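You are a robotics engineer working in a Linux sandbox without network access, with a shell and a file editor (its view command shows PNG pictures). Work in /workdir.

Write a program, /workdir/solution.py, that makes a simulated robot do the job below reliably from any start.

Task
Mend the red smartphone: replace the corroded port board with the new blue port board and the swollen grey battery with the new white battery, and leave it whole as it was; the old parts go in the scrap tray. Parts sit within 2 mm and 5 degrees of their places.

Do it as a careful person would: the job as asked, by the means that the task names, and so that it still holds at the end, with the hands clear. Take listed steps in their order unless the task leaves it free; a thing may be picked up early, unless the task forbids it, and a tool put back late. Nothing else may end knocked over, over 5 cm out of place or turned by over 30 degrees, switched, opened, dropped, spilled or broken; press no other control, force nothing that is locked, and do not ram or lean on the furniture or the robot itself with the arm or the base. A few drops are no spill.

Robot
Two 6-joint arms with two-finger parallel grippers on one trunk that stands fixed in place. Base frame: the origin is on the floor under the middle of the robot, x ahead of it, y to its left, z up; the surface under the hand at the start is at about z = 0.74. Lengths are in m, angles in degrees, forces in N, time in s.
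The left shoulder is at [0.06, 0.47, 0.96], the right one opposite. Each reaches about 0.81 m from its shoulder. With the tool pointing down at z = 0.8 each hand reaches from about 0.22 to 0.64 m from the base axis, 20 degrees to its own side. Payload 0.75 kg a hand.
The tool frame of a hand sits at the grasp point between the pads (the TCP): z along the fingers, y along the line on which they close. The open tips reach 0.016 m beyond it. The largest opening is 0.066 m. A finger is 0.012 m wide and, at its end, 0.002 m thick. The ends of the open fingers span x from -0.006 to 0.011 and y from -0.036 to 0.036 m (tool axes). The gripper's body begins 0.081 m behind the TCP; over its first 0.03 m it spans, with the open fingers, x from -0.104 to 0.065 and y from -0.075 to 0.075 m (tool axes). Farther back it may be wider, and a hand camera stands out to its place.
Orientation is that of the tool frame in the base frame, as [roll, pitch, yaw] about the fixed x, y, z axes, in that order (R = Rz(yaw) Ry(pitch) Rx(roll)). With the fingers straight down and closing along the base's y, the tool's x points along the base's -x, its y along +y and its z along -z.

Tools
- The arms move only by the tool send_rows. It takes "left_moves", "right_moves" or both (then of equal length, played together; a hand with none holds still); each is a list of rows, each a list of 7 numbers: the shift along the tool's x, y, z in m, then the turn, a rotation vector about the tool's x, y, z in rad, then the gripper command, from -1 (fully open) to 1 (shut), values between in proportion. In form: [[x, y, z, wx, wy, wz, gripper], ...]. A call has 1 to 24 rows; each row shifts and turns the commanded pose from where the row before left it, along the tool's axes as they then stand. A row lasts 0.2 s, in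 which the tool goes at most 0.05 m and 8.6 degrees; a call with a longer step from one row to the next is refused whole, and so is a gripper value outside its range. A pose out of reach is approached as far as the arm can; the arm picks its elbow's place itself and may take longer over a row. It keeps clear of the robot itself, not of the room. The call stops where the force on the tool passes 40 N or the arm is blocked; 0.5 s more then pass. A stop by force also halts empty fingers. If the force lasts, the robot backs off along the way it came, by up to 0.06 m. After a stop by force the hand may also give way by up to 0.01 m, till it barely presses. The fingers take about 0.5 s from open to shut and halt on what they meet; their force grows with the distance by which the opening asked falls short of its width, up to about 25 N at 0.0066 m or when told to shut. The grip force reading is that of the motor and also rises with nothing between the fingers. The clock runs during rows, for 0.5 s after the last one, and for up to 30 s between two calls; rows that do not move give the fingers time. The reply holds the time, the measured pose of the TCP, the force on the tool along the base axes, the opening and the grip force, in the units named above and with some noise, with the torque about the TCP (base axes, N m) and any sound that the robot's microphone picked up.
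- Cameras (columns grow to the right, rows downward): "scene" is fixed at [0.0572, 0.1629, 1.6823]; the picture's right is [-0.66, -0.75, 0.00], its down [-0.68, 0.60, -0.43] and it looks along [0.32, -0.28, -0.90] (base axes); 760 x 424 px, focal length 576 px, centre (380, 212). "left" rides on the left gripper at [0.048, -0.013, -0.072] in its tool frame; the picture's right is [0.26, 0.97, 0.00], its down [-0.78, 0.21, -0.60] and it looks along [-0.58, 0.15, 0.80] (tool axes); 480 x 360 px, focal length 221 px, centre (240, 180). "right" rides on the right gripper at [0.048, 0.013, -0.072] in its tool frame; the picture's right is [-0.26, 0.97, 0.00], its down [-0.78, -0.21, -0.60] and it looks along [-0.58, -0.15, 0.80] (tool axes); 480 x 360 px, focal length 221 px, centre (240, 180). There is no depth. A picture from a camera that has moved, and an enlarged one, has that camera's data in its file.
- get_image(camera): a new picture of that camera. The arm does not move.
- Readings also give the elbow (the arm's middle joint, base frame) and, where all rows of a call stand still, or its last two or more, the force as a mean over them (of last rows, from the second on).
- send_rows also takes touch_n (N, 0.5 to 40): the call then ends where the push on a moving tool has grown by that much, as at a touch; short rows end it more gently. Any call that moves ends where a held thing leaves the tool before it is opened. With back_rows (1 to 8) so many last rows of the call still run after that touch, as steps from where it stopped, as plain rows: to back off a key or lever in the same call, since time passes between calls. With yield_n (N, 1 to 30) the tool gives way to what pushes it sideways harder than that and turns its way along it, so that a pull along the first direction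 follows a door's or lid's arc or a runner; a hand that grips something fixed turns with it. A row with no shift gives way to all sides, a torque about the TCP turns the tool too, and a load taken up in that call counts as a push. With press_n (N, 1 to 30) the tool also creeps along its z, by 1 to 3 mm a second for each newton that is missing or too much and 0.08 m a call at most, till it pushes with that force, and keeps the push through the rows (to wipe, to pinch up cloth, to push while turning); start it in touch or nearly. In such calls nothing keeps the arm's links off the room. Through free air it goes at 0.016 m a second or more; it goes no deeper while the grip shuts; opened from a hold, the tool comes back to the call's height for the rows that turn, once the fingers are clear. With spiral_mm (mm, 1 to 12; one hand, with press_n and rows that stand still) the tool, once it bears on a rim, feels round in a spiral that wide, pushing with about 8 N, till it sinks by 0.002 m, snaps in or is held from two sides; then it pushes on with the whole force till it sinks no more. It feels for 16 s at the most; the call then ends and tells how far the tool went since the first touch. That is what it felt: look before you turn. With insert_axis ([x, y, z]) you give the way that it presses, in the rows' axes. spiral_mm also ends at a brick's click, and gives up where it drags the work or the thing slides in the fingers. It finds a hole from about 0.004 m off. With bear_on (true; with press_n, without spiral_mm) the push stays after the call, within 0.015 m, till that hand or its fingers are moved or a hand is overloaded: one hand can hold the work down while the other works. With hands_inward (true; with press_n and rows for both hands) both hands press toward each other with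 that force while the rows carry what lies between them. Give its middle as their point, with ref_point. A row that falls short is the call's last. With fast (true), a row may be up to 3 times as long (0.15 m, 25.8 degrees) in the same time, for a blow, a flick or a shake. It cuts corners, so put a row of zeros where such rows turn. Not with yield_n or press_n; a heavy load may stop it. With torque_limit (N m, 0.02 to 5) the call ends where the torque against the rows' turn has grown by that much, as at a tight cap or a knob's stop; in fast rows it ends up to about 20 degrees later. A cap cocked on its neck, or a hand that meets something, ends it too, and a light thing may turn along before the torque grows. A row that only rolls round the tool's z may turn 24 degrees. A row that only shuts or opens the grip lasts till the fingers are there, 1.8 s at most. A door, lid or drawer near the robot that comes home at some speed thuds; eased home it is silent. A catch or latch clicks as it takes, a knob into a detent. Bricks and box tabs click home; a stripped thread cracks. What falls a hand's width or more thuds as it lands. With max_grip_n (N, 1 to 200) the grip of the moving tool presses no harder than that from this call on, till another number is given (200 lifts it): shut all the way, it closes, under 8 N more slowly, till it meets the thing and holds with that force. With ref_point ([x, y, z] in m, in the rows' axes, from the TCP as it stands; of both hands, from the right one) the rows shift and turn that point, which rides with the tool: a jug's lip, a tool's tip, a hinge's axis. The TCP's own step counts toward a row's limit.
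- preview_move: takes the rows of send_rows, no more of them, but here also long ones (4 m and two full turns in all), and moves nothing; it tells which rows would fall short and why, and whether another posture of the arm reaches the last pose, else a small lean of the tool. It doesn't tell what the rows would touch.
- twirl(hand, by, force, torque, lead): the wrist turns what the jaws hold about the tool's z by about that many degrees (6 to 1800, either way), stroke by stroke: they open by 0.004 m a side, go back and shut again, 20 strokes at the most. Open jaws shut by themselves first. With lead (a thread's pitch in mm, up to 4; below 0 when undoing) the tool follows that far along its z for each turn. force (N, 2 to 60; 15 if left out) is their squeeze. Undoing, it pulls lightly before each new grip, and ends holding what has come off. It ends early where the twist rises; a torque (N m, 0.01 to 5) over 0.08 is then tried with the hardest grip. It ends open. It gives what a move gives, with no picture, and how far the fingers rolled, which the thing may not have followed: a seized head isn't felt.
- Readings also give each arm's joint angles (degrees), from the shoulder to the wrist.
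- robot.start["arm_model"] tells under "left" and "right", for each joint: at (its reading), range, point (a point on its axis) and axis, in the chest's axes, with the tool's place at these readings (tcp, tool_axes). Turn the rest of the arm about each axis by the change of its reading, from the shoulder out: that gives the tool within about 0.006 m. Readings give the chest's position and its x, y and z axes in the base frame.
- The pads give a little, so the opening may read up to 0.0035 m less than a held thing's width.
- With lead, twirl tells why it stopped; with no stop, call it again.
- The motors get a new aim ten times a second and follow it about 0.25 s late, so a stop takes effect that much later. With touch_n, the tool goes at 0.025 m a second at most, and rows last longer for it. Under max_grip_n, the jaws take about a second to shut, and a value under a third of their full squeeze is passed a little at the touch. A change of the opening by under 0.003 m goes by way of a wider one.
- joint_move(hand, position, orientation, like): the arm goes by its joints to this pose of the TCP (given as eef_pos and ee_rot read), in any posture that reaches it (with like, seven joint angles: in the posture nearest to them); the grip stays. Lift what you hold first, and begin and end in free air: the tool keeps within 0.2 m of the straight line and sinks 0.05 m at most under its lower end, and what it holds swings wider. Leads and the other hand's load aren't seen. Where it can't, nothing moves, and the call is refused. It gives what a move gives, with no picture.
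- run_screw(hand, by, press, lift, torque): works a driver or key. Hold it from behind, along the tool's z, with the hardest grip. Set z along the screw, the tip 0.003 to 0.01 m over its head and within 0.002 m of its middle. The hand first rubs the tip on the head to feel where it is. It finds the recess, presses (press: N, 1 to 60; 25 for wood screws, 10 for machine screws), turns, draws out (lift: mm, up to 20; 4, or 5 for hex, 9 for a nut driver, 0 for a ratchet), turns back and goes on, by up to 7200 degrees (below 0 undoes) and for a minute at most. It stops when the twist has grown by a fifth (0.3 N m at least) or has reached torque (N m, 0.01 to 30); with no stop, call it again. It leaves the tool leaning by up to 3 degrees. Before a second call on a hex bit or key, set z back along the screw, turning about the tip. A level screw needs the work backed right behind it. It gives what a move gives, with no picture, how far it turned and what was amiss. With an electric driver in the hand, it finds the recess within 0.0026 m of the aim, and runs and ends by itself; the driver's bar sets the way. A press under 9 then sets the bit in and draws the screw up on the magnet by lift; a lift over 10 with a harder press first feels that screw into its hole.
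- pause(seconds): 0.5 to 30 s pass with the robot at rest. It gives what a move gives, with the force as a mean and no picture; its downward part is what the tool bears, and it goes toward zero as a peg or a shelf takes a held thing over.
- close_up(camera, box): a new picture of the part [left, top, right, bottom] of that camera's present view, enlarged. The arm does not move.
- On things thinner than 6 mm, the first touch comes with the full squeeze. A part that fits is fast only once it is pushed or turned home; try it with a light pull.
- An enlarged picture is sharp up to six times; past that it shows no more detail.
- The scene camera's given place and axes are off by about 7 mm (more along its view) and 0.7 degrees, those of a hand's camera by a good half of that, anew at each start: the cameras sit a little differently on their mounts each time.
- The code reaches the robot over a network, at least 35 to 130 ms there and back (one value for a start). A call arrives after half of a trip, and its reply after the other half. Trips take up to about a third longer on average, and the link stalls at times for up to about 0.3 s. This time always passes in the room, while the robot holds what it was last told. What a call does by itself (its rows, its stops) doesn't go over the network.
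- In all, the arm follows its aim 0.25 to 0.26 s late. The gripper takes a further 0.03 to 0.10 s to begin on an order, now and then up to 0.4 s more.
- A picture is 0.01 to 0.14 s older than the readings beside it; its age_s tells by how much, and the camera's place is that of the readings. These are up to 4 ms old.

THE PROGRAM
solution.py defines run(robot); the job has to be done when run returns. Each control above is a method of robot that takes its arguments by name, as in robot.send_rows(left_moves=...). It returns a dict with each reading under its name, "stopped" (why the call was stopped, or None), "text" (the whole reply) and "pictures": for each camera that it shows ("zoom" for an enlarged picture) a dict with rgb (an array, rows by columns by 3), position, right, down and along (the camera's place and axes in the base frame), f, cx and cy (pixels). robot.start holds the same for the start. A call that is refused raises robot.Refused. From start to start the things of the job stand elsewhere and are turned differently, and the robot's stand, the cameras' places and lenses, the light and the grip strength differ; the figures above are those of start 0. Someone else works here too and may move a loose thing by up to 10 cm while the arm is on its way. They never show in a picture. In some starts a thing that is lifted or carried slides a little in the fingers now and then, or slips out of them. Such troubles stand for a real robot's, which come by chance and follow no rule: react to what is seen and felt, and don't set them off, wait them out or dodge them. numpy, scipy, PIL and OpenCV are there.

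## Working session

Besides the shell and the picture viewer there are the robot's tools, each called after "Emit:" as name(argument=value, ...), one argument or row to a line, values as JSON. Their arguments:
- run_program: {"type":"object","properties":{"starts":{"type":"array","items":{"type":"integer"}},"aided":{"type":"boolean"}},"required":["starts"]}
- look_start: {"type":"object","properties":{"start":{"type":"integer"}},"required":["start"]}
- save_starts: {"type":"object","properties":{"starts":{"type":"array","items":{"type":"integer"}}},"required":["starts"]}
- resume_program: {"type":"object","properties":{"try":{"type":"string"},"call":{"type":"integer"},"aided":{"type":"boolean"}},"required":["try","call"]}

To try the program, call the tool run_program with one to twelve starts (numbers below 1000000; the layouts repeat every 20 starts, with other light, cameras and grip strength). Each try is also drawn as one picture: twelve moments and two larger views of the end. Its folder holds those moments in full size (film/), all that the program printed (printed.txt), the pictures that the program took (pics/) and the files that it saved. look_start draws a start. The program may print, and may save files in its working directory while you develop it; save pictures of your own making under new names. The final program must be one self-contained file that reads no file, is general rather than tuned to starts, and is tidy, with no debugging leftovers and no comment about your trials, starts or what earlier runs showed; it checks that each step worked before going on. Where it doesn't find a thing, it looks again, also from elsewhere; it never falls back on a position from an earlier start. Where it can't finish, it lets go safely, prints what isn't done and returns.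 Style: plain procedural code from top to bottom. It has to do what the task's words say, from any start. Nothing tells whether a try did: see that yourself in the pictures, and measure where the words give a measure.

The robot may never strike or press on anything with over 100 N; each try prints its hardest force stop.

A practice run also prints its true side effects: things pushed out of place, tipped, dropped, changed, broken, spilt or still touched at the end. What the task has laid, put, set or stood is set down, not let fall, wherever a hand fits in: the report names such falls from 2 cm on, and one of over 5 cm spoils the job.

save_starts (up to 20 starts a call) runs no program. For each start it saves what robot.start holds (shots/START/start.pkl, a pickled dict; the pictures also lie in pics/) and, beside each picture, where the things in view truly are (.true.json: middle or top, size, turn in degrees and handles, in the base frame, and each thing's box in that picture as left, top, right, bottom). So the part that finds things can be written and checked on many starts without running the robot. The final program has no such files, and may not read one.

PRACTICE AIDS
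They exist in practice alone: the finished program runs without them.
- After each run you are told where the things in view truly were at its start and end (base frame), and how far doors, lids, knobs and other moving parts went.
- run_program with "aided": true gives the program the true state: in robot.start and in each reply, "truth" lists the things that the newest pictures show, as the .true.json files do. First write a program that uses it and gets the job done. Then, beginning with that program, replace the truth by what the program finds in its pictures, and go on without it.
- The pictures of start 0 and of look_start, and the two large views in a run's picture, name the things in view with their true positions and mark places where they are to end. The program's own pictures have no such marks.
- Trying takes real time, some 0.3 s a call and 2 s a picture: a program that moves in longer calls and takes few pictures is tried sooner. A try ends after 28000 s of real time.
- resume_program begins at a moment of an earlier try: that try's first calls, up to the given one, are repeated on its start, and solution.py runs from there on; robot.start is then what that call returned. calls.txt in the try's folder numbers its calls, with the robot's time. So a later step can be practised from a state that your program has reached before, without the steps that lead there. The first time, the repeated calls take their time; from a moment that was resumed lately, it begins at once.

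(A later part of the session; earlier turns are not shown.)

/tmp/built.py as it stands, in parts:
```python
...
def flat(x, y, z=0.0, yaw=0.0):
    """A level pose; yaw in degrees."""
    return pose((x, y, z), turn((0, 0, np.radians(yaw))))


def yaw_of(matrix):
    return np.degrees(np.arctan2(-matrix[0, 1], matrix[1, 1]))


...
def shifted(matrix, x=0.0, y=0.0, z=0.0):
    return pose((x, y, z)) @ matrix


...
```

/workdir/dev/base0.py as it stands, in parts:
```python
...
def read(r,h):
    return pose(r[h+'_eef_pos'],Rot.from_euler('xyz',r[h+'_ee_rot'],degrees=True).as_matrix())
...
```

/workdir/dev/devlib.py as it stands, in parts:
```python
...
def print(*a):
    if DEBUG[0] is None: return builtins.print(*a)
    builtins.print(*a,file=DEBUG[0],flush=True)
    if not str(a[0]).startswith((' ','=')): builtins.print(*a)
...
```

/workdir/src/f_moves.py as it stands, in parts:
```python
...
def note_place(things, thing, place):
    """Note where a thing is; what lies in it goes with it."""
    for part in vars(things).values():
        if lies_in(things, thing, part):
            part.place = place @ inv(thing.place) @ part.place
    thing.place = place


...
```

Emit:
run_program(
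  starts=[63,64,65,66,68,70,72,79,81,87,89,90],
)

```text
start 63: the program ran to its end; ended at 348 s after 373 calls; force stops 0; side effects: none; picture: runs/025_start63/film.png
truly, at the start (base frame, m): new blue port board middle [0.308, -0.125, 0.756], turned -90.0 degrees; new white battery middle [0.418, -0.125, 0.757], turned -90.0 degrees; red back cover middle [0.363, 0.0, 0.776], turned -90.0 degrees; scrap tray top [0.398, 0.215, 0.752], turned -90.0 degrees; scrap tray middle [0.398, 0.215, 0.757], turned -90.0 degrees; clamped phone middle [0.363, 0.0, 0.764], turned -90.0 degrees; blue work board middle [0.363, 0.0, 0.747], turned -90.0 degrees; repair leaflet middle [0.657, -0.024, 0.873], turned -93.0 degrees
truly, at the end (base frame, m): new blue port board middle [0.315, 0.0, 0.774], turned -90.0 degrees; black speaker bar middle [0.315, -0.001, 0.778], turned -90.0 degrees; red back cover middle [0.363, 0.0, 0.776], turned -90.0 degrees; corroded port board middle [0.366, 0.212, 0.753], turned -89.0 degrees; swollen grey battery middle [0.412, 0.212, 0.754], turned -89.0 degrees; scrap tray top [0.398, 0.211, 0.752], turned -89.0 degrees; scrap tray middle [0.398, 0.211, 0.757], turned -89.0 degrees; clamped phone middle [0.363, 0.0, 0.764], turned -90.0 degrees; blue work board middle [0.363, 0.0, 0.747], turned -90.0 degrees
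the phone is mended and the old parts are in the scrap tray

start 64: the program ran to its end; ended at 412 s after 436 calls; force stops 0; side effects: none; picture: runs/025_start64/film.png
truly, at the start (base frame, m): new blue port board middle [0.308, -0.175, 0.756], turned -90.0 degrees; new white battery middle [0.418, -0.175, 0.757], turned -90.0 degrees; red back cover middle [0.363, -0.05, 0.776], turned -90.0 degrees; scrap tray top [0.398, 0.165, 0.752], turned -90.0 degrees; clamped phone middle [0.363, -0.05, 0.764], turned -90.0 degrees; scrap tray middle [0.398, 0.165, 0.757], turned -90.0 degrees; blue work board middle [0.363, -0.05, 0.747], turned -90.0 degrees
truly, at the end (base frame, m): red back cover middle [0.363, -0.05, 0.776], turned -90.0 degrees; corroded port board middle [0.368, 0.165, 0.753], turned -90.0 degrees; swollen grey battery middle [0.413, 0.164, 0.754], turned -90.0 degrees; scrap tray top [0.398, 0.165, 0.752], turned -90.0 degrees; scrap tray middle [0.398, 0.165, 0.757], turned -90.0 degrees; clamped phone middle [0.363, -0.05, 0.764], turned -90.0 degrees; blue work board middle [0.363, -0.05, 0.747], turned -90.0 degrees
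trouble with the speaker bar: the fingers did not get down beside the speaker bar
the new battery hangs low in the fingers; taking it anew
the phone is mended and the old parts are in the scrap tray

start 65: the program ran to its end; ended at 383 s after 398 calls; force stops 0; side effects: none; picture: runs/025_start65/film.png
truly, at the start (base frame, m): new blue port board middle [0.308, -0.175, 0.756], turned -90.0 degrees; new white battery middle [0.418, -0.175, 0.757], turned -90.0 degrees; red back cover middle [0.363, -0.05, 0.776], turned -90.0 degrees; scrap tray top [0.398, 0.165, 0.752], turned -90.0 degrees; scrap tray middle [0.398, 0.165, 0.757], turned -90.0 degrees; clamped phone middle [0.363, -0.05, 0.764], turned -90.0 degrees; blue work board middle [0.363, -0.05, 0.747], turned -90.0 degrees; repair leaflet middle [0.654, -0.151, 0.873], turned -86.0 degrees
truly, at the end (base frame, m): red back cover middle [0.363, -0.05, 0.776], turned -90.0 degrees; corroded port board middle [0.368, 0.166, 0.753], turned -90.0 degrees; swollen grey battery middle [0.413, 0.165, 0.754], turned -90.0 degrees; scrap tray top [0.398, 0.165, 0.752], turned -90.0 degrees; scrap tray middle [0.398, 0.165, 0.757], turned -90.0 degrees; clamped phone middle [0.363, -0.05, 0.764], turned -90.0 degrees; blue work board middle [0.363, -0.05, 0.747], turned -90.0 degrees
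trouble with the new battery: stopped in row 5 (right hand): the held thing left the tool; the commanded pose is now the measured one
the new battery is not where it was; searching
the phone is mended and the old parts are in the scrap tray

start 66: the program ran to its end; ended at 397 s after 409 calls; force stops 0; side effects: none; picture: runs/025_start66/film.png
truly, at the start (base frame, m): new blue port board middle [0.308, -0.225, 0.756], turned -90.0 degrees; new white battery middle [0.418, -0.225, 0.757], turned -90.0 degrees; red back cover middle [0.363, -0.1, 0.776], turned -90.0 degrees; scrap tray top [0.398, 0.115, 0.752], turned -90.0 degrees; scrap tray middle [0.398, 0.115, 0.757], turned -90.0 degrees; clamped phone middle [0.363, -0.1, 0.764], turned -90.0 degrees; blue work board middle [0.363, -0.1, 0.747], turned -90.0 degrees; repair leaflet middle [0.644, -0.183, 0.873], turned -94.0 degrees
truly, at the end (base frame, m): red back cover middle [0.363, -0.1, 0.776], turned -90.0 degrees; corroded port board middle [0.366, 0.114, 0.753], turned -90.0 degrees; swollen grey battery middle [0.412, 0.115, 0.754], turned -90.0 degrees; scrap tray top [0.398, 0.115, 0.752], turned -90.0 degrees; clamped phone middle [0.363, -0.1, 0.764], turned -90.0 degrees; scrap tray middle [0.398, 0.115, 0.757], turned -90.0 degrees; blue work board middle [0.363, -0.1, 0.747], turned -90.0 degrees; repair leaflet middle [0.644, -0.183, 0.873], turned -94.0 degrees
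the phone is mended and the old parts are in the scrap tray

start 68: the program ran to its end; ended at 418 s after 409 calls; force stops 0; side effects: none; picture: runs/025_start68/film.png
truly, at the start (base frame, m): new blue port board middle [0.308, -0.125, 0.756], turned -90.0 degrees; new white battery middle [0.418, -0.125, 0.757], turned -90.0 degrees; red back cover middle [0.363, 0.0, 0.776], turned -90.0 degrees; scrap tray top [0.398, 0.215, 0.752], turned -90.0 degrees; scrap tray middle [0.398, 0.215, 0.757], turned -90.0 degrees; clamped phone middle [0.363, 0.0, 0.764], turned -90.0 degrees; blue work board middle [0.363, 0.0, 0.747], turned -90.0 degrees
truly, at the end (base frame, m): new blue port board middle [0.315, 0.0, 0.774], turned -90.0 degrees; new white battery middle [0.358, 0.0, 0.775], turned -90.0 degrees; black speaker bar middle [0.316, 0.0, 0.778], turned -90.0 degrees; red back cover middle [0.363, 0.0, 0.776], turned -90.0 degrees; corroded port board middle [0.368, 0.217, 0.753], turned -90.0 degrees; swollen grey battery middle [0.413, 0.216, 0.754], turned -90.0 degrees; scrap tray top [0.398, 0.217, 0.752], turned -90.0 degrees; scrap tray middle [0.398, 0.217, 0.757], turned -90.0 degrees; clamped phone middle [0.363, 0.0, 0.764], turned -90.0 degrees; blue work board middle [0.363, 0.0, 0.747], turned -90.0 degrees
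the phone is mended and the old parts are in the scrap tray

start 70: the program ran to its end; ended at 454 s after 457 calls; force stops 0; side effects: none; picture: runs/025_start70/film.png
truly, at the start (base frame, m): new blue port board middle [0.308, -0.225, 0.756], turned -90.0 degrees; new white battery middle [0.418, -0.225, 0.757], turned -90.0 degrees; red back cover middle [0.363, -0.1, 0.776], turned -90.0 degrees; scrap tray top [0.398, 0.115, 0.752], turned -90.0 degrees; scrap tray middle [0.398, 0.115, 0.757], turned -90.0 degrees; clamped phone middle [0.363, -0.1, 0.764], turned -90.0 degrees; blue work board middle [0.363, -0.1, 0.747], turned -90.0 degrees; repair leaflet middle [0.656, -0.081, 0.873], turned -79.0 degrees
truly, at the end (base frame, m): red back cover middle [0.363, -0.1, 0.776], turned -90.0 degrees; corroded port board middle [0.367, 0.115, 0.753], turned -90.0 degrees; swollen grey battery middle [0.41, 0.114, 0.754], turned -90.0 degrees; scrap tray top [0.398, 0.115, 0.752], turned -90.0 degrees; clamped phone middle [0.363, -0.1, 0.764], turned -90.0 degrees; scrap tray middle [0.398, 0.115, 0.757], turned -90.0 degrees; blue work board middle [0.363, -0.1, 0.747], turned -90.0 degrees
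the phone is mended and the old parts are in the scrap tray

start 72: the program ran to its end; ended at 351 s after 374 calls; force stops 0; side effects: none; picture: runs/025_start72/film.png
truly, at the start (base frame, m): new blue port board middle [0.358, -0.175, 0.756], turned -90.0 degrees; new white battery middle [0.468, -0.175, 0.757], turned -90.0 degrees; red back cover middle [0.413, -0.05, 0.776], turned -90.0 degrees; scrap tray top [0.448, 0.165, 0.752], turned -90.0 degrees; scrap tray middle [0.448, 0.165, 0.757], turned -90.0 degrees; clamped phone middle [0.413, -0.05, 0.764], turned -90.0 degrees; blue work board middle [0.413, -0.05, 0.747], turned -90.0 degrees; repair leaflet middle [0.667, -0.014, 0.873], turned -90.0 degrees
truly, at the end (base frame, m): red back cover middle [0.413, -0.05, 0.776], turned -90.0 degrees; corroded port board middle [0.419, 0.165, 0.753], turned -90.0 degrees; swollen grey battery middle [0.463, 0.165, 0.754], turned -90.0 degrees; scrap tray top [0.448, 0.165, 0.752], turned -90.0 degrees; scrap tray middle [0.448, 0.165, 0.757], turned -90.0 degrees; clamped phone middle [0.413, -0.05, 0.764], turned -90.0 degrees; blue work board middle [0.413, -0.05, 0.747], turned -90.0 degrees
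the phone is mended and the old parts are in the scrap tray

start 79: the program ran to its end; ended at 435 s after 446 calls; force stops 0; side effects: none; picture: runs/025_start79/film.png
truly, at the start (base frame, m): new blue port board middle [0.408, -0.125, 0.756], turned -90.0 degrees; new white battery middle [0.518, -0.125, 0.757], turned -90.0 degrees; red back cover middle [0.463, 0.0, 0.776], turned -90.0 degrees; scrap tray top [0.498, 0.215, 0.752], turned -90.0 degrees; scrap tray middle [0.498, 0.215, 0.757], turned -90.0 degrees; clamped phone middle [0.463, 0.0, 0.764], turned -90.0 degrees; blue work board middle [0.463, 0.0, 0.747], turned -90.0 degrees
truly, at the end (base frame, m): new blue port board middle [0.415, 0.0, 0.774], turned -90.0 degrees; black speaker bar middle [0.415, 0.0, 0.778], turned -90.0 degrees; red back cover middle [0.463, 0.0, 0.776], turned -90.0 degrees; corroded port board middle [0.467, 0.215, 0.753], turned -90.0 degrees; swollen grey battery middle [0.513, 0.214, 0.754], turned -90.0 degrees; scrap tray top [0.498, 0.215, 0.752], turned -90.0 degrees; scrap tray middle [0.498, 0.215, 0.757], turned -90.0 degrees; clamped phone middle [0.463, 0.0, 0.764], turned -90.0 degrees; blue work board middle [0.463, 0.0, 0.747], turned -90.0 degrees
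the corroded port board is not where it was; searching
the phone is mended and the old parts are in the scrap tray

start 81: the program ran to its end; ended at 367 s after 389 calls; force stops 0; side effects: none; picture: runs/025_start81/film.png
truly, at the start (base frame, m): new blue port board middle [0.358, -0.125, 0.756], turned -90.0 degrees; new white battery middle [0.468, -0.125, 0.757], turned -90.0 degrees; red back cover middle [0.413, 0.0, 0.776], turned -90.0 degrees; scrap tray top [0.448, 0.215, 0.752], turned -90.0 degrees; clamped phone middle [0.413, 0.0, 0.764], turned -90.0 degrees; blue work board middle [0.413, 0.0, 0.747], turned -90.0 degrees; scrap tray middle [0.448, 0.215, 0.757], turned -90.0 degrees
truly, at the end (base frame, m): new blue port board middle [0.366, 0.001, 0.774], turned -90.0 degrees; black speaker bar middle [0.365, 0.0, 0.778], turned -91.0 degrees; red back cover middle [0.413, 0.0, 0.776], turned -90.0 degrees; corroded port board middle [0.416, 0.22, 0.753], turned -90.0 degrees; swollen grey battery middle [0.463, 0.219, 0.754], turned -91.0 degrees; scrap tray top [0.447, 0.221, 0.752], turned -91.0 degrees; scrap tray middle [0.447, 0.221, 0.757], turned -91.0 degrees; clamped phone middle [0.413, 0.0, 0.764], turned -90.0 degrees; blue work board middle [0.413, 0.0, 0.747], turned -90.0 degrees
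the phone is mended and the old parts are in the scrap tray

start 87: the program ran to its end; ended at 408 s after 430 calls; force stops 0; side effects: none; picture: runs/025_start87/film.png
truly, at the start (base frame, m): new blue port board middle [0.408, -0.125, 0.756], turned -90.0 degrees; new white battery middle [0.518, -0.125, 0.757], turned -90.0 degrees; red back cover middle [0.463, 0.0, 0.776], turned -90.0 degrees; scrap tray top [0.498, 0.215, 0.752], turned -90.0 degrees; clamped phone middle [0.463, 0.0, 0.764], turned -90.0 degrees; blue work board middle [0.463, 0.0, 0.747], turned -90.0 degrees; scrap tray middle [0.498, 0.215, 0.757], turned -90.0 degrees
truly, at the end (base frame, m): new blue port board middle [0.416, 0.001, 0.774], turned -90.0 degrees; black speaker bar middle [0.415, 0.001, 0.778], turned -90.0 degrees; red back cover middle [0.463, 0.0, 0.776], turned -90.0 degrees; corroded port board middle [0.468, 0.216, 0.753], turned -90.0 degrees; swollen grey battery middle [0.52, 0.212, 0.754], turned -90.0 degrees; scrap tray top [0.498, 0.215, 0.752], turned -90.0 degrees; scrap tray middle [0.498, 0.215, 0.757], turned -90.0 degrees; clamped phone middle [0.463, 0.0, 0.764], turned -90.0 degrees; blue work board middle [0.463, 0.0, 0.747], turned -90.0 degrees
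the phone is mended and the old parts are in the scrap tray

start 89: the program ran to its end; ended at 452 s after 436 calls; force stops 0; side effects: none; picture: runs/025_start89/film.png
truly, at the start (base frame, m): new blue port board middle [0.358, -0.225, 0.756], turned -90.0 degrees; new white battery middle [0.468, -0.225, 0.757], turned -90.0 degrees; red back cover middle [0.413, -0.1, 0.776], turned -90.0 degrees; scrap tray top [0.448, 0.115, 0.752], turned -90.0 degrees; clamped phone middle [0.413, -0.1, 0.764], turned -90.0 degrees; scrap tray middle [0.448, 0.115, 0.757], turned -90.0 degrees; blue work board middle [0.413, -0.1, 0.747], turned -90.0 degrees; repair leaflet middle [0.674, -0.16, 0.873], turned -91.0 degrees
truly, at the end (base frame, m): red back cover middle [0.413, -0.1, 0.776], turned -90.0 degrees; corroded port board middle [0.418, 0.113, 0.753], turned -90.0 degrees; swollen grey battery middle [0.462, 0.115, 0.754], turned -90.0 degrees; scrap tray top [0.448, 0.115, 0.752], turned -90.0 degrees; clamped phone middle [0.413, -0.1, 0.764], turned -90.0 degrees; blue work board middle [0.413, -0.1, 0.747], turned -90.0 degrees; scrap tray middle [0.448, 0.115, 0.757], turned -90.0 degrees
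the phone is mended and the old parts are in the scrap tray

start 90: the program ran to its end; ended at 422 s after 446 calls; force stops 0; side effects: none; picture: runs/025_start90/film.png
truly, at the start (base frame, m): new blue port board middle [0.308, -0.225, 0.756], turned -90.0 degrees; new white battery middle [0.418, -0.225, 0.757], turned -90.0 degrees; red back cover middle [0.363, -0.1, 0.776], turned -90.0 degrees; scrap tray top [0.398, 0.115, 0.752], turned -90.0 degrees; clamped phone middle [0.363, -0.1, 0.764], turned -90.0 degrees; scrap tray middle [0.398, 0.115, 0.757], turned -90.0 degrees; blue work board middle [0.363, -0.1, 0.747], turned -90.0 degrees; repair leaflet middle [0.656, -0.081, 0.873], turned -79.0 degrees
truly, at the end (base frame, m): red back cover middle [0.363, -0.1, 0.776], turned -90.0 degrees; corroded port board middle [0.367, 0.113, 0.753], turned -91.0 degrees; swollen grey battery middle [0.412, 0.115, 0.754], turned -90.0 degrees; scrap tray top [0.398, 0.114, 0.752], turned -90.0 degrees; clamped phone middle [0.363, -0.1, 0.764], turned -90.0 degrees; scrap tray middle [0.398, 0.114, 0.757], turned -90.0 degrees; blue work board middle [0.363, -0.1, 0.747], turned -90.0 degrees
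the phone is mended and the old parts are in the scrap tray
```

```bash
cd /workdir; cat >> dev/devlib.py <<'E'
FOOL=float(open('/workdir/dev/fool.txt').read());_bring=bring
def fool(things,t):
    a=RNG.uniform(0,2*np.pi);d=RNG.uniform(40,100);p=t.place
    new=shifted(p@flat(0,0,0,RNG.uniform(-25,25)),d*np.cos(a),d*np.sin(a))
    print('TEST FOOL',t.name,(new-p)[:2,3].round().tolist(),round(yaw_of(new)));note_place(things,t,new)
def bring(arms,thing,where):
    things=arms[0].things
    if FOOL:
        if where=='in the tray' and RNG.random()<FOOL: fool(things,things.tray)
        if where=='in the phone' and RNG.random()<FOOL: fool(things,thing)
        if RNG.random()<FOOL/3: fool(things,things.phone)
    return _bring(arms,thing,where)
E
echo 0.6 > dev/fool.txt
```

```text
(no output)
```

Emit:
run_program(
  starts=[63,64,66,72,79,81],
)

```text
start 63: the program ran to its end; ended at 376 s after 402 calls; force stops 0; side effects: none; picture: runs/026_start63/film.png
truly, at the start (base frame, m): new blue port board middle [0.308, -0.125, 0.756], turned -90.0 degrees; new white battery middle [0.418, -0.125, 0.757], turned -90.0 degrees; red back cover middle [0.363, 0.0, 0.776], turned -90.0 degrees; scrap tray top [0.398, 0.215, 0.752], turned -90.0 degrees; scrap tray middle [0.398, 0.215, 0.757], turned -90.0 degrees; clamped phone middle [0.363, 0.0, 0.764], turned -90.0 degrees; blue work board middle [0.363, 0.0, 0.747], turned -90.0 degrees; repair leaflet middle [0.657, -0.024, 0.873], turned -93.0 degrees
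truly, at the end (base frame, m): new blue port board middle [0.316, 0.0, 0.774], turned -90.0 degrees; black speaker bar middle [0.316, 0.0, 0.778], turned -90.0 degrees; red back cover middle [0.363, 0.0, 0.776], turned -90.0 degrees; corroded port board middle [0.368, 0.214, 0.753], turned -89.0 degrees; swollen grey battery middle [0.417, 0.213, 0.754], turned -89.0 degrees; scrap tray top [0.398, 0.213, 0.752], turned -90.0 degrees; scrap tray middle [0.398, 0.213, 0.757], turned -90.0 degrees; clamped phone middle [0.363, 0.0, 0.764], turned -90.0 degrees; blue work board middle [0.363, 0.0, 0.747], turned -90.0 degrees
TEST FOOL scrap tray [55.0, -23.0] -12
TEST FOOL phone [25.0, 61.0] -23
the phone is not where it was; searching
the scrap tray is not where it was; searching
TEST FOOL scrap tray [-22.0, 76.0] 22
the scrap tray is not where it was; searching
TEST FOOL new port board [22.0, 90.0] 14
the new port board is not where it was; searching
TEST FOOL speaker bar [-36.0, 39.0] 2
the speaker bar is not where it was; searching
the phone is mended and the old parts are in the scrap tray

start 64: the program ran to its end; ended at 432 s after 460 calls; force stops 0; side effects: none; picture: runs/026_start64/film.png
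truly, at the start (base frame, m): new blue port board middle [0.308, -0.175, 0.756], turned -90.0 degrees; new white battery middle [0.418, -0.175, 0.757], turned -90.0 degrees; red back cover middle [0.363, -0.05, 0.776], turned -90.0 degrees; scrap tray top [0.398, 0.165, 0.752], turned -90.0 degrees; clamped phone middle [0.363, -0.05, 0.764], turned -90.0 degrees; scrap tray middle [0.398, 0.165, 0.757], turned -90.0 degrees; blue work board middle [0.363, -0.05, 0.747], turned -90.0 degrees
truly, at the end (base frame, m): red back cover middle [0.363, -0.05, 0.776], turned -90.0 degrees; corroded port board middle [0.366, 0.165, 0.753], turned -90.0 degrees; swollen grey battery middle [0.412, 0.167, 0.754], turned -90.0 degrees; scrap tray top [0.398, 0.166, 0.752], turned -90.0 degrees; scrap tray middle [0.398, 0.166, 0.757], turned -90.0 degrees; clamped phone middle [0.363, -0.05, 0.764], turned -90.0 degrees; blue work board middle [0.363, -0.05, 0.747], turned -90.0 degrees
trouble with the speaker bar: the fingers did not get down beside the speaker bar
TEST FOOL scrap tray [43.0, 22.0] -10
TEST FOOL phone [-16.0, -96.0] -23
the phone is not where it was; searching
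trouble with the corroded port board: the fingers did not get down beside the corroded port board
the scrap tray is not where it was; searching
TEST FOOL new port board [-26.0, -62.0] 24
the new port board is not where it was; searching
the phone is mended and the old parts are in the scrap tray

start 66: the program ran to its end; ended at 443 s after 451 calls; force stops 0; side effects: none; picture: runs/026_start66/film.png
truly, at the start (base frame, m): new blue port board middle [0.308, -0.225, 0.756], turned -90.0 degrees; new white battery middle [0.418, -0.225, 0.757], turned -90.0 degrees; red back cover middle [0.363, -0.1, 0.776], turned -90.0 degrees; scrap tray top [0.398, 0.115, 0.752], turned -90.0 degrees; scrap tray middle [0.398, 0.115, 0.757], turned -90.0 degrees; clamped phone middle [0.363, -0.1, 0.764], turned -90.0 degrees; blue work board middle [0.363, -0.1, 0.747], turned -90.0 degrees; repair leaflet middle [0.644, -0.183, 0.873], turned -94.0 degrees
truly, at the end (base frame, m): red back cover middle [0.363, -0.1, 0.776], turned -90.0 degrees; corroded port board middle [0.367, 0.116, 0.753], turned -90.0 degrees; swollen grey battery middle [0.411, 0.115, 0.754], turned -90.0 degrees; scrap tray top [0.398, 0.116, 0.752], turned -90.0 degrees; clamped phone middle [0.363, -0.1, 0.764], turned -90.0 degrees; scrap tray middle [0.398, 0.116, 0.757], turned -90.0 degrees; blue work board middle [0.363, -0.1, 0.747], turned -90.0 degrees; repair leaflet middle [0.644, -0.183, 0.873], turned -94.0 degrees
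TEST FOOL scrap tray [-37.0, 71.0] -2
the scrap tray is not where it was; searching
TEST FOOL new port board [-26.0, 50.0] -18
the new port board is not where it was; searching
TEST FOOL speaker bar [-50.0, 79.0] -23
the speaker bar is not where it was; searching
TEST FOOL new battery [-12.0, 53.0] -19
the new battery is not where it was; searching
TEST FOOL back cover [51.0, -48.0] -11
the back cover is not where it was; searching
the phone is mended and the old parts are in the scrap tray

start 72: the program ran to its end; ended at 1160 s after 1043 calls; force stops 0; side effects: none; picture: runs/026_start72/film.png
truly, at the start (base frame, m): new blue port board middle [0.358, -0.175, 0.756], turned -90.0 degrees; new white battery middle [0.468, -0.175, 0.757], turned -90.0 degrees; red back cover middle [0.413, -0.05, 0.776], turned -90.0 degrees; scrap tray top [0.448, 0.165, 0.752], turned -90.0 degrees; scrap tray middle [0.448, 0.165, 0.757], turned -90.0 degrees; clamped phone middle [0.413, -0.05, 0.764], turned -90.0 degrees; blue work board middle [0.413, -0.05, 0.747], turned -90.0 degrees; repair leaflet middle [0.667, -0.014, 0.873], turned -90.0 degrees
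truly, at the end (base frame, m): new blue port board middle [0.358, -0.175, 0.756], turned -90.0 degrees; new white battery middle [0.468, -0.175, 0.757], turned -90.0 degrees; black speaker bar middle [0.366, -0.05, 0.778], turned -90.0 degrees; red back cover middle [0.398, -0.286, 0.753], turned -90.0 degrees; corroded port board middle [0.366, -0.05, 0.774], turned -90.0 degrees; swollen grey battery middle [0.391, 0.043, 0.75], turned -91.0 degrees; scrap tray top [0.448, 0.165, 0.752], turned -90.0 degrees; scrap tray middle [0.448, 0.165, 0.757], turned -90.0 degrees; clamped phone middle [0.413, -0.05, 0.764], turned -90.0 degrees; blue work board middle [0.413, -0.05, 0.747], turned -90.0 degrees
TEST FOOL phone [32.0, 93.0] -19
the phone is not where it was; searching
trouble with the swollen battery: the swollen battery is no longer where it was
the swollen battery is not where it was; searching
trouble with the swollen battery: the swollen battery was not found
the swollen battery is not where it was; searching
trouble with the swollen battery: the swollen battery was not found
the swollen battery is not where it was; searching
trouble with the swollen battery: the swollen battery was not found
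the swollen battery is not where it was; searching
trouble with the swollen battery: the swollen battery was not found
the swollen battery is not where it was; searching
trouble with the swollen battery: the swollen battery is no longer where it was
the swollen battery is not where it was; searching
trouble with the swollen battery: the swollen battery was not found
trouble with the swollen battery: the swollen battery is no longer where it was
the swollen battery is not where it was; searching
the swollen battery is not where it was; searching
trouble with the swollen battery: the swollen battery was not found
the swollen battery is not where it was; searching
trouble with the swollen battery: the swollen battery was not found
the swollen battery is not where it was; searching
trouble with the swollen battery: the swollen battery was not found
the swollen battery is not where it was; searching
trouble with the swollen battery: the swollen battery was not found
the swollen battery is not where it was; searching
trouble with the swollen battery: the swollen battery was not found
the swollen battery is not where it was; searching
trouble with the swollen battery: the swollen battery was not found
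the swollen battery is not where it was; searching
trouble with the swollen battery: the swollen battery was not found
the swollen battery is not where it was; searching
trouble with the swollen battery: the swollen battery was not found
not done: the swollen battery is not in the tray
not done: the speaker bar is not aside
not done: the corroded port board is not in the tray
not done: the new port board is not in the phone
not done: the speaker bar is not in the phone
not done: the new battery is not in the phone
not done: the back cover is not in the phone

start 79: the program ran to its end; ended at 754 s after 756 calls; force stops 0; side effects: none; picture: runs/026_start79/film.png
truly, at the start (base frame, m): new blue port board middle [0.408, -0.125, 0.756], turned -90.0 degrees; new white battery middle [0.518, -0.125, 0.757], turned -90.0 degrees; red back cover middle [0.463, 0.0, 0.776], turned -90.0 degrees; scrap tray top [0.498, 0.215, 0.752], turned -90.0 degrees; scrap tray middle [0.498, 0.215, 0.757], turned -90.0 degrees; clamped phone middle [0.463, 0.0, 0.764], turned -90.0 degrees; blue work board middle [0.463, 0.0, 0.747], turned -90.0 degrees
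truly, at the end (base frame, m): new blue port board middle [0.415, -0.001, 0.774], turned -90.0 degrees; black speaker bar middle [0.415, -0.001, 0.778], turned -90.0 degrees; red back cover middle [0.463, 0.0, 0.776], turned -90.0 degrees; corroded port board middle [0.468, 0.215, 0.753], turned -90.0 degrees; swollen grey battery middle [0.511, 0.215, 0.754], turned -90.0 degrees; scrap tray top [0.498, 0.216, 0.752], turned -90.0 degrees; scrap tray middle [0.498, 0.216, 0.757], turned -90.0 degrees; clamped phone middle [0.463, 0.0, 0.764], turned -90.0 degrees; blue work board middle [0.463, 0.0, 0.747], turned -90.0 degrees
TEST FOOL scrap tray [65.0, 1.0] 2
the scrap tray is not where it was; searching
TEST FOOL scrap tray [11.0, -41.0] 21
the scrap tray is not where it was; searching
TEST FOOL speaker bar [100.0, 2.0] -17
the speaker bar is not where it was; searching
TEST FOOL new battery [-29.0, 72.0] 7
the new battery is not where it was; searching
TEST FOOL phone [-25.0, -45.0] 3
the phone is not where it was; searching
trouble with the back cover: the place is out of the arm's reach
trouble with the back cover: the place is out of the arm's reach
trouble with the back cover: the place is out of the arm's reach
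the back cover is not where it was; searching
trouble with the back cover: the back cover was not found
trouble with the back cover: the place is out of the arm's reach
trouble with the back cover: the place is out of the arm's reach
trouble with the back cover: the place is out of the arm's reach
trouble with the back cover: the place is out of the arm's reach
the back cover is not where it was; searching
trouble with the back cover: the back cover was not found
trouble with the back cover: the place is out of the arm's reach
trouble with the back cover: the place is out of the arm's reach
the back cover is not where it was; searching
trouble with the back cover: the back cover was not found
trouble with the back cover: the place is out of the arm's reach
trouble with the back cover: the place is out of the arm's reach
trouble with the back cover: the place is out of the arm's reach
trouble with the back cover: the place is out of the arm's reach
not done: the back cover is not in the phone

start 81: the program ran to its end; ended at 510 s after 558 calls; force stops 0; side effects: none; picture: runs/026_start81/film.png
truly, at the start (base frame, m): new blue port board middle [0.358, -0.125, 0.756], turned -90.0 degrees; new white battery middle [0.468, -0.125, 0.757], turned -90.0 degrees; red back cover middle [0.413, 0.0, 0.776], turned -90.0 degrees; scrap tray top [0.448, 0.215, 0.752], turned -90.0 degrees; clamped phone middle [0.413, 0.0, 0.764], turned -90.0 degrees; blue work board middle [0.413, 0.0, 0.747], turned -90.0 degrees; scrap tray middle [0.448, 0.215, 0.757], turned -90.0 degrees
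truly, at the end (base frame, m): new blue port board middle [0.366, 0.001, 0.774], turned -90.0 degrees; black speaker bar middle [0.365, 0.001, 0.778], turned -90.0 degrees; red back cover middle [0.413, 0.0, 0.776], turned -90.0 degrees; corroded port board middle [0.422, 0.215, 0.753], turned -90.0 degrees; swollen grey battery middle [0.462, 0.216, 0.754], turned -90.0 degrees; scrap tray top [0.449, 0.216, 0.752], turned -90.0 degrees; scrap tray middle [0.449, 0.216, 0.757], turned -90.0 degrees; clamped phone middle [0.413, 0.0, 0.764], turned -90.0 degrees; blue work board middle [0.413, 0.0, 0.747], turned -90.0 degrees
TEST FOOL phone [1.0, 52.0] 5
the phone is not where it was; searching
trouble with the back cover: the phone was not found
the phone is not where it was; searching
trouble with the back cover: the phone was not found
the phone is not where it was; searching
TEST FOOL scrap tray [65.0, -30.0] 12
TEST FOOL phone [-6.0, -47.0] -14
the phone is not where it was; searching
the scrap tray is not where it was; searching
TEST FOOL speaker bar [-41.0, 80.0] 16
the speaker bar is not where it was; searching
TEST FOOL new battery [-16.0, -41.0] 19
TEST FOOL phone [24.0, -33.0] 13
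the new battery is not where it was; searching
the phone is not where it was; searching
the phone is mended and the old parts are in the scrap tray
```

```bash
cd /workdir; ls; cat dev/fool.txt dev/drop.txt; wc -l src/*; cat runs/026_start72/debug.txt | tail -80
```

```text
dev
mont.py
pics
runs
shots
solution.py
src
start0
0.6
0
   38 src/0_head.py
   69 src/a_math.py
  211 src/b_arm.py
  200 src/c_vision.py
   92 src/d_locate.py
  249 src/e_things.py
  427 src/f_moves.py
  147 src/g_job.py
 1433 total
   m660 c922 swollen battery  False 12 0.22 [-10.19  47.48  41.34  21.46  13.04 -71.43] 
   m661 c923 swollen battery  False 108 0.95 [-21.68  93.39  -0.2    0.03   0.15  -0.75] like 0.18
   m663 c926 swollen battery  False 33 0.45 [28.07  0.85 25.69  1.18 -3.87  1.96] 
   m664 c927 swollen battery  False 107 0.94 [-21.16  93.8   -0.82  -0.03  -0.1   -0.84] like 0.18
   m666 c930 swollen battery  False 31 0.27 [133.72  82.42  35.38  22.7  -24.6   27.34] 
   m667 c931 swollen battery  False 66 0.82 [-21.75  93.48   0.28   0.05   0.38  -0.78] like 0.18
   m669 c933 swollen battery  False 0 0.0 [43.35 -4.61  8.18 -5.87 -8.08 -2.86] 
   m670 c933 swollen battery  False 0 0.0 [ 9.48 -3.83  3.    0.    0.    0.01] 
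   l671 c935 right True 260 0.78 jump [-0.93  1.07 -0.13] tip [-112.36  102.01  110.59]
   m672 c936 swollen battery  False 24 0.89 [-29.67 -13.09  -4.78  -4.3    6.    -3.8 ] 
   m673 c937 swollen battery  False 108 0.95 [-21.17  93.35  -0.41   0.05  -0.03  -0.76] like 0.20
   l674 c939 right True 83 0.99 jump [ 0.55 -1.24 -0.3 ] tip [43.3  68.79 69.92]
   m675 c940 swollen battery  False 44 0.4 [25.99  4.67 31.18  0.26  0.72  1.26] 
   m676 c941 swollen battery  False 38 0.33 [221.12  89.86   3.24  -1.29  -4.94  65.75] 
   m678 c944 swollen battery  False 12 0.18 [134.56 202.12  25.84  23.9  -12.72  22.44] 
   m679 c945 swollen battery  False 24 0.46 [150.59 211.17   1.07  -4.07   4.26  48.64] 
   m681 c947 swollen battery  False 0 0.0 [41.87  2.03 15.21 -0.49 -6.67  0.65] 
   m682 c947 swollen battery  False 0 0.0 [17.77  5.19  3.   -0.    0.    0.01] 
trouble with the swollen battery: the swollen battery was not found
== c948 swollen battery in the tray
   m684 c951 swollen battery  False 39 0.34 [13.84 93.17  0.28  0.31 -0.6  -0.68] 
the swollen battery is not where it was; searching
   m687 c957 swollen battery  False 12 0.44 [ 46.23 -12.51  12.26  -5.99   1.74  -3.89] 
   m688 c957 swollen battery  False 12 0.44 [ 46.23 -12.51  12.26  -5.99   1.74  -3.89] 
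   m689 c958 swollen battery  False 84 0.91 [-21.41  93.71   0.26   0.14   0.21  -0.79] like 0.18
   m691 c961 swollen battery  False 16 0.3 [ -9.43  46.71  40.18  19.1   14.27 -72.12] 
   m692 c962 swollen battery  False 108 0.95 [-21.67  93.41  -0.22   0.04   0.13  -0.73] like 0.18
   m694 c965 swollen battery  False 31 0.33 [32.18 -0.66 23.79  0.89 -2.36  1.62] 
   m696 c969 swollen battery  False 107 0.94 [-21.1   93.58  -0.34  -0.02  -0.11  -0.84] like 0.19
   m697 c969 swollen battery  False 107 0.94 [-21.1   93.58  -0.34  -0.02  -0.11  -0.84] like 0.19
   m699 c972 swollen battery  False 33 0.29 [137.95  82.08  33.18  21.28 -24.82  25.03] 
   m700 c973 swollen battery  False 65 0.81 [-21.8   93.53   0.29   0.05   0.37  -0.77] like 0.18
   m702 c975 swollen battery  False 0 0.0 [42.03 -4.1   9.01 -5.81 -8.97 -1.57] 
   m703 c975 swollen battery  False 0 0.0 [ 9.48 -3.83  3.   -0.    0.    0.01] 
   l704 c977 right True 252 0.77 jump [-1.06  0.81 -0.39] tip [-112.05  102.57  109.38]
   m705 c978 swollen battery  False 26 0.34 [-57.81   3.36  21.58   1.18  17.78   1.4 ] 
   m706 c979 swollen battery  False 108 0.95 [-21.3   93.13  -0.64   0.03  -0.03  -0.75] like 0.19
   l707 c981 right True 84 0.98 jump [ 0.47 -1.27  0.13] tip [42.59 68.94 70.39]
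   m708 c982 swollen battery  False 48 0.42 [24.45  5.61 32.41  1.31 -0.46  2.01] 
   m709 c983 swollen battery  False 35 0.31 [223.66  83.54   1.22   2.48   2.47 -25.53] 
   m712 c989 swollen battery  False 41 0.49 [108.81 185.52  11.86   5.64   6.5   13.51] 
   m713 c989 swollen battery  False 41 0.49 [108.81 185.52  11.86   5.64   6.5   13.51] 
   m714 c990 swollen battery  False 59 0.52 [-22.11 100.52   2.3    1.98   0.77  88.24] like 0.01
   m716 c992 swollen battery  False 0 0.0 [42.18  2.27 14.92 -1.77 -6.79 -0.01] 
   m717 c992 swollen battery  False 0 0.0 [17.77  5.19  3.    0.    0.    0.01] 
trouble with the swollen battery: the swollen battery was not found
== c993 swollen battery in the tray
   m719 c996 swollen battery  False 39 0.34 [13.61 93.17  0.18  0.13 -0.54 -0.82] 
the swollen battery is not where it was; searching
   m722 c1002 swollen battery  False 12 0.44 [ 48.82 -15.46   9.08  -7.48   1.4   -3.48] 
   m723 c1002 swollen battery  False 12 0.44 [ 48.82 -15.46   9.08  -7.48   1.4   -3.48] 
   m724 c1003 swollen battery  False 79 0.91 [-21.27  93.71   0.17   0.04   0.45  -0.82] like 0.18
   m726 c1006 swollen battery  False 13 0.24 [ -8.78  47.68  41.3   22.03  12.82 -70.79] 
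   m728 c1010 swollen battery  False 109 0.96 [-21.28  93.64  -0.08   0.13   0.09  -0.79] like 0.18
   m729 c1010 swollen battery  False 109 0.96 [-21.28  93.64  -0.08   0.13   0.09  -0.79] like 0.18
   m732 c1016 swollen battery  False 32 0.34 [27.95  0.66 26.15  1.27 -4.04  2.09] 
   m733 c1016 swollen battery  False 32 0.34 [27.95  0.66 26.15  1.27 -4.04  2.09] 
   m734 c1017 swollen battery  False 107 0.94 [-21.09  93.57  -0.4   -0.03  -0.1   -0.84] like 0.19
   m736 c1020 swollen battery  False 29 0.25 [136.38  81.68  34.15  22.74 -24.65  27.3 ] 
   m738 c1024 swollen battery  False 65 0.81 [-21.43  93.69   0.38   0.11   0.36  -0.8 ] like 0.18
   m739 c1024 swollen battery  False 65 0.81 [-21.43  93.69   0.38   0.11   0.36  -0.8 ] like 0.18
   m741 c1026 swollen battery  False 0 0.0 [42.79 -4.47  8.77 -4.64 -7.38 -2.15] 
   m742 c1026 swollen battery  False 0 0.0 [ 9.48 -3.83  3.    0.    0.    0.01] 
   m744 c1029 swollen battery  False 24 0.89 [-29.7  -13.    -4.38  -4.06   5.08  -3.51] 
   m745 c1030 swollen battery  False 108 0.95 [-21.27  93.14  -0.62   0.02  -0.03  -0.76] like 0.19
   l746 c1032 right True 84 1.0 jump [ 0.33 -1.07 -0.16] tip [42.79 68.18 71.45]
   m747 c1033 swollen battery  False 42 0.38 [26.32  4.15 30.71 -0.11  0.75  1.36] 
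   m748 c1034 swollen battery  False 33 0.29 [223.53  83.41   1.1    2.5    2.66 -25.39] 
   m750 c1037 swollen battery  False 39 0.48 [101.55 184.97  14.88   5.96   6.85  14.28] 
   m751 c1038 swollen battery  False 59 0.52 [-22.13 100.14   2.07   1.91   0.8   88.33] like 0.01
   m753 c1040 swollen battery  False 0 0.0 [41.84  2.3  15.19 -0.78 -6.31  0.78] 
   m754 c1040 swollen battery  False 0 0.0 [17.77  5.19  3.   -0.    0.    0.01] 
trouble with the swollen battery: the swollen battery was not found
not done: the swollen battery is not in the tray
not done: the speaker bar is not aside
not done: the corroded port board is not in the tray
not done: the new port board is not in the phone
not done: the speaker bar is not in the phone
not done: the new battery is not in the phone
not done: the back cover is not in the phone
```

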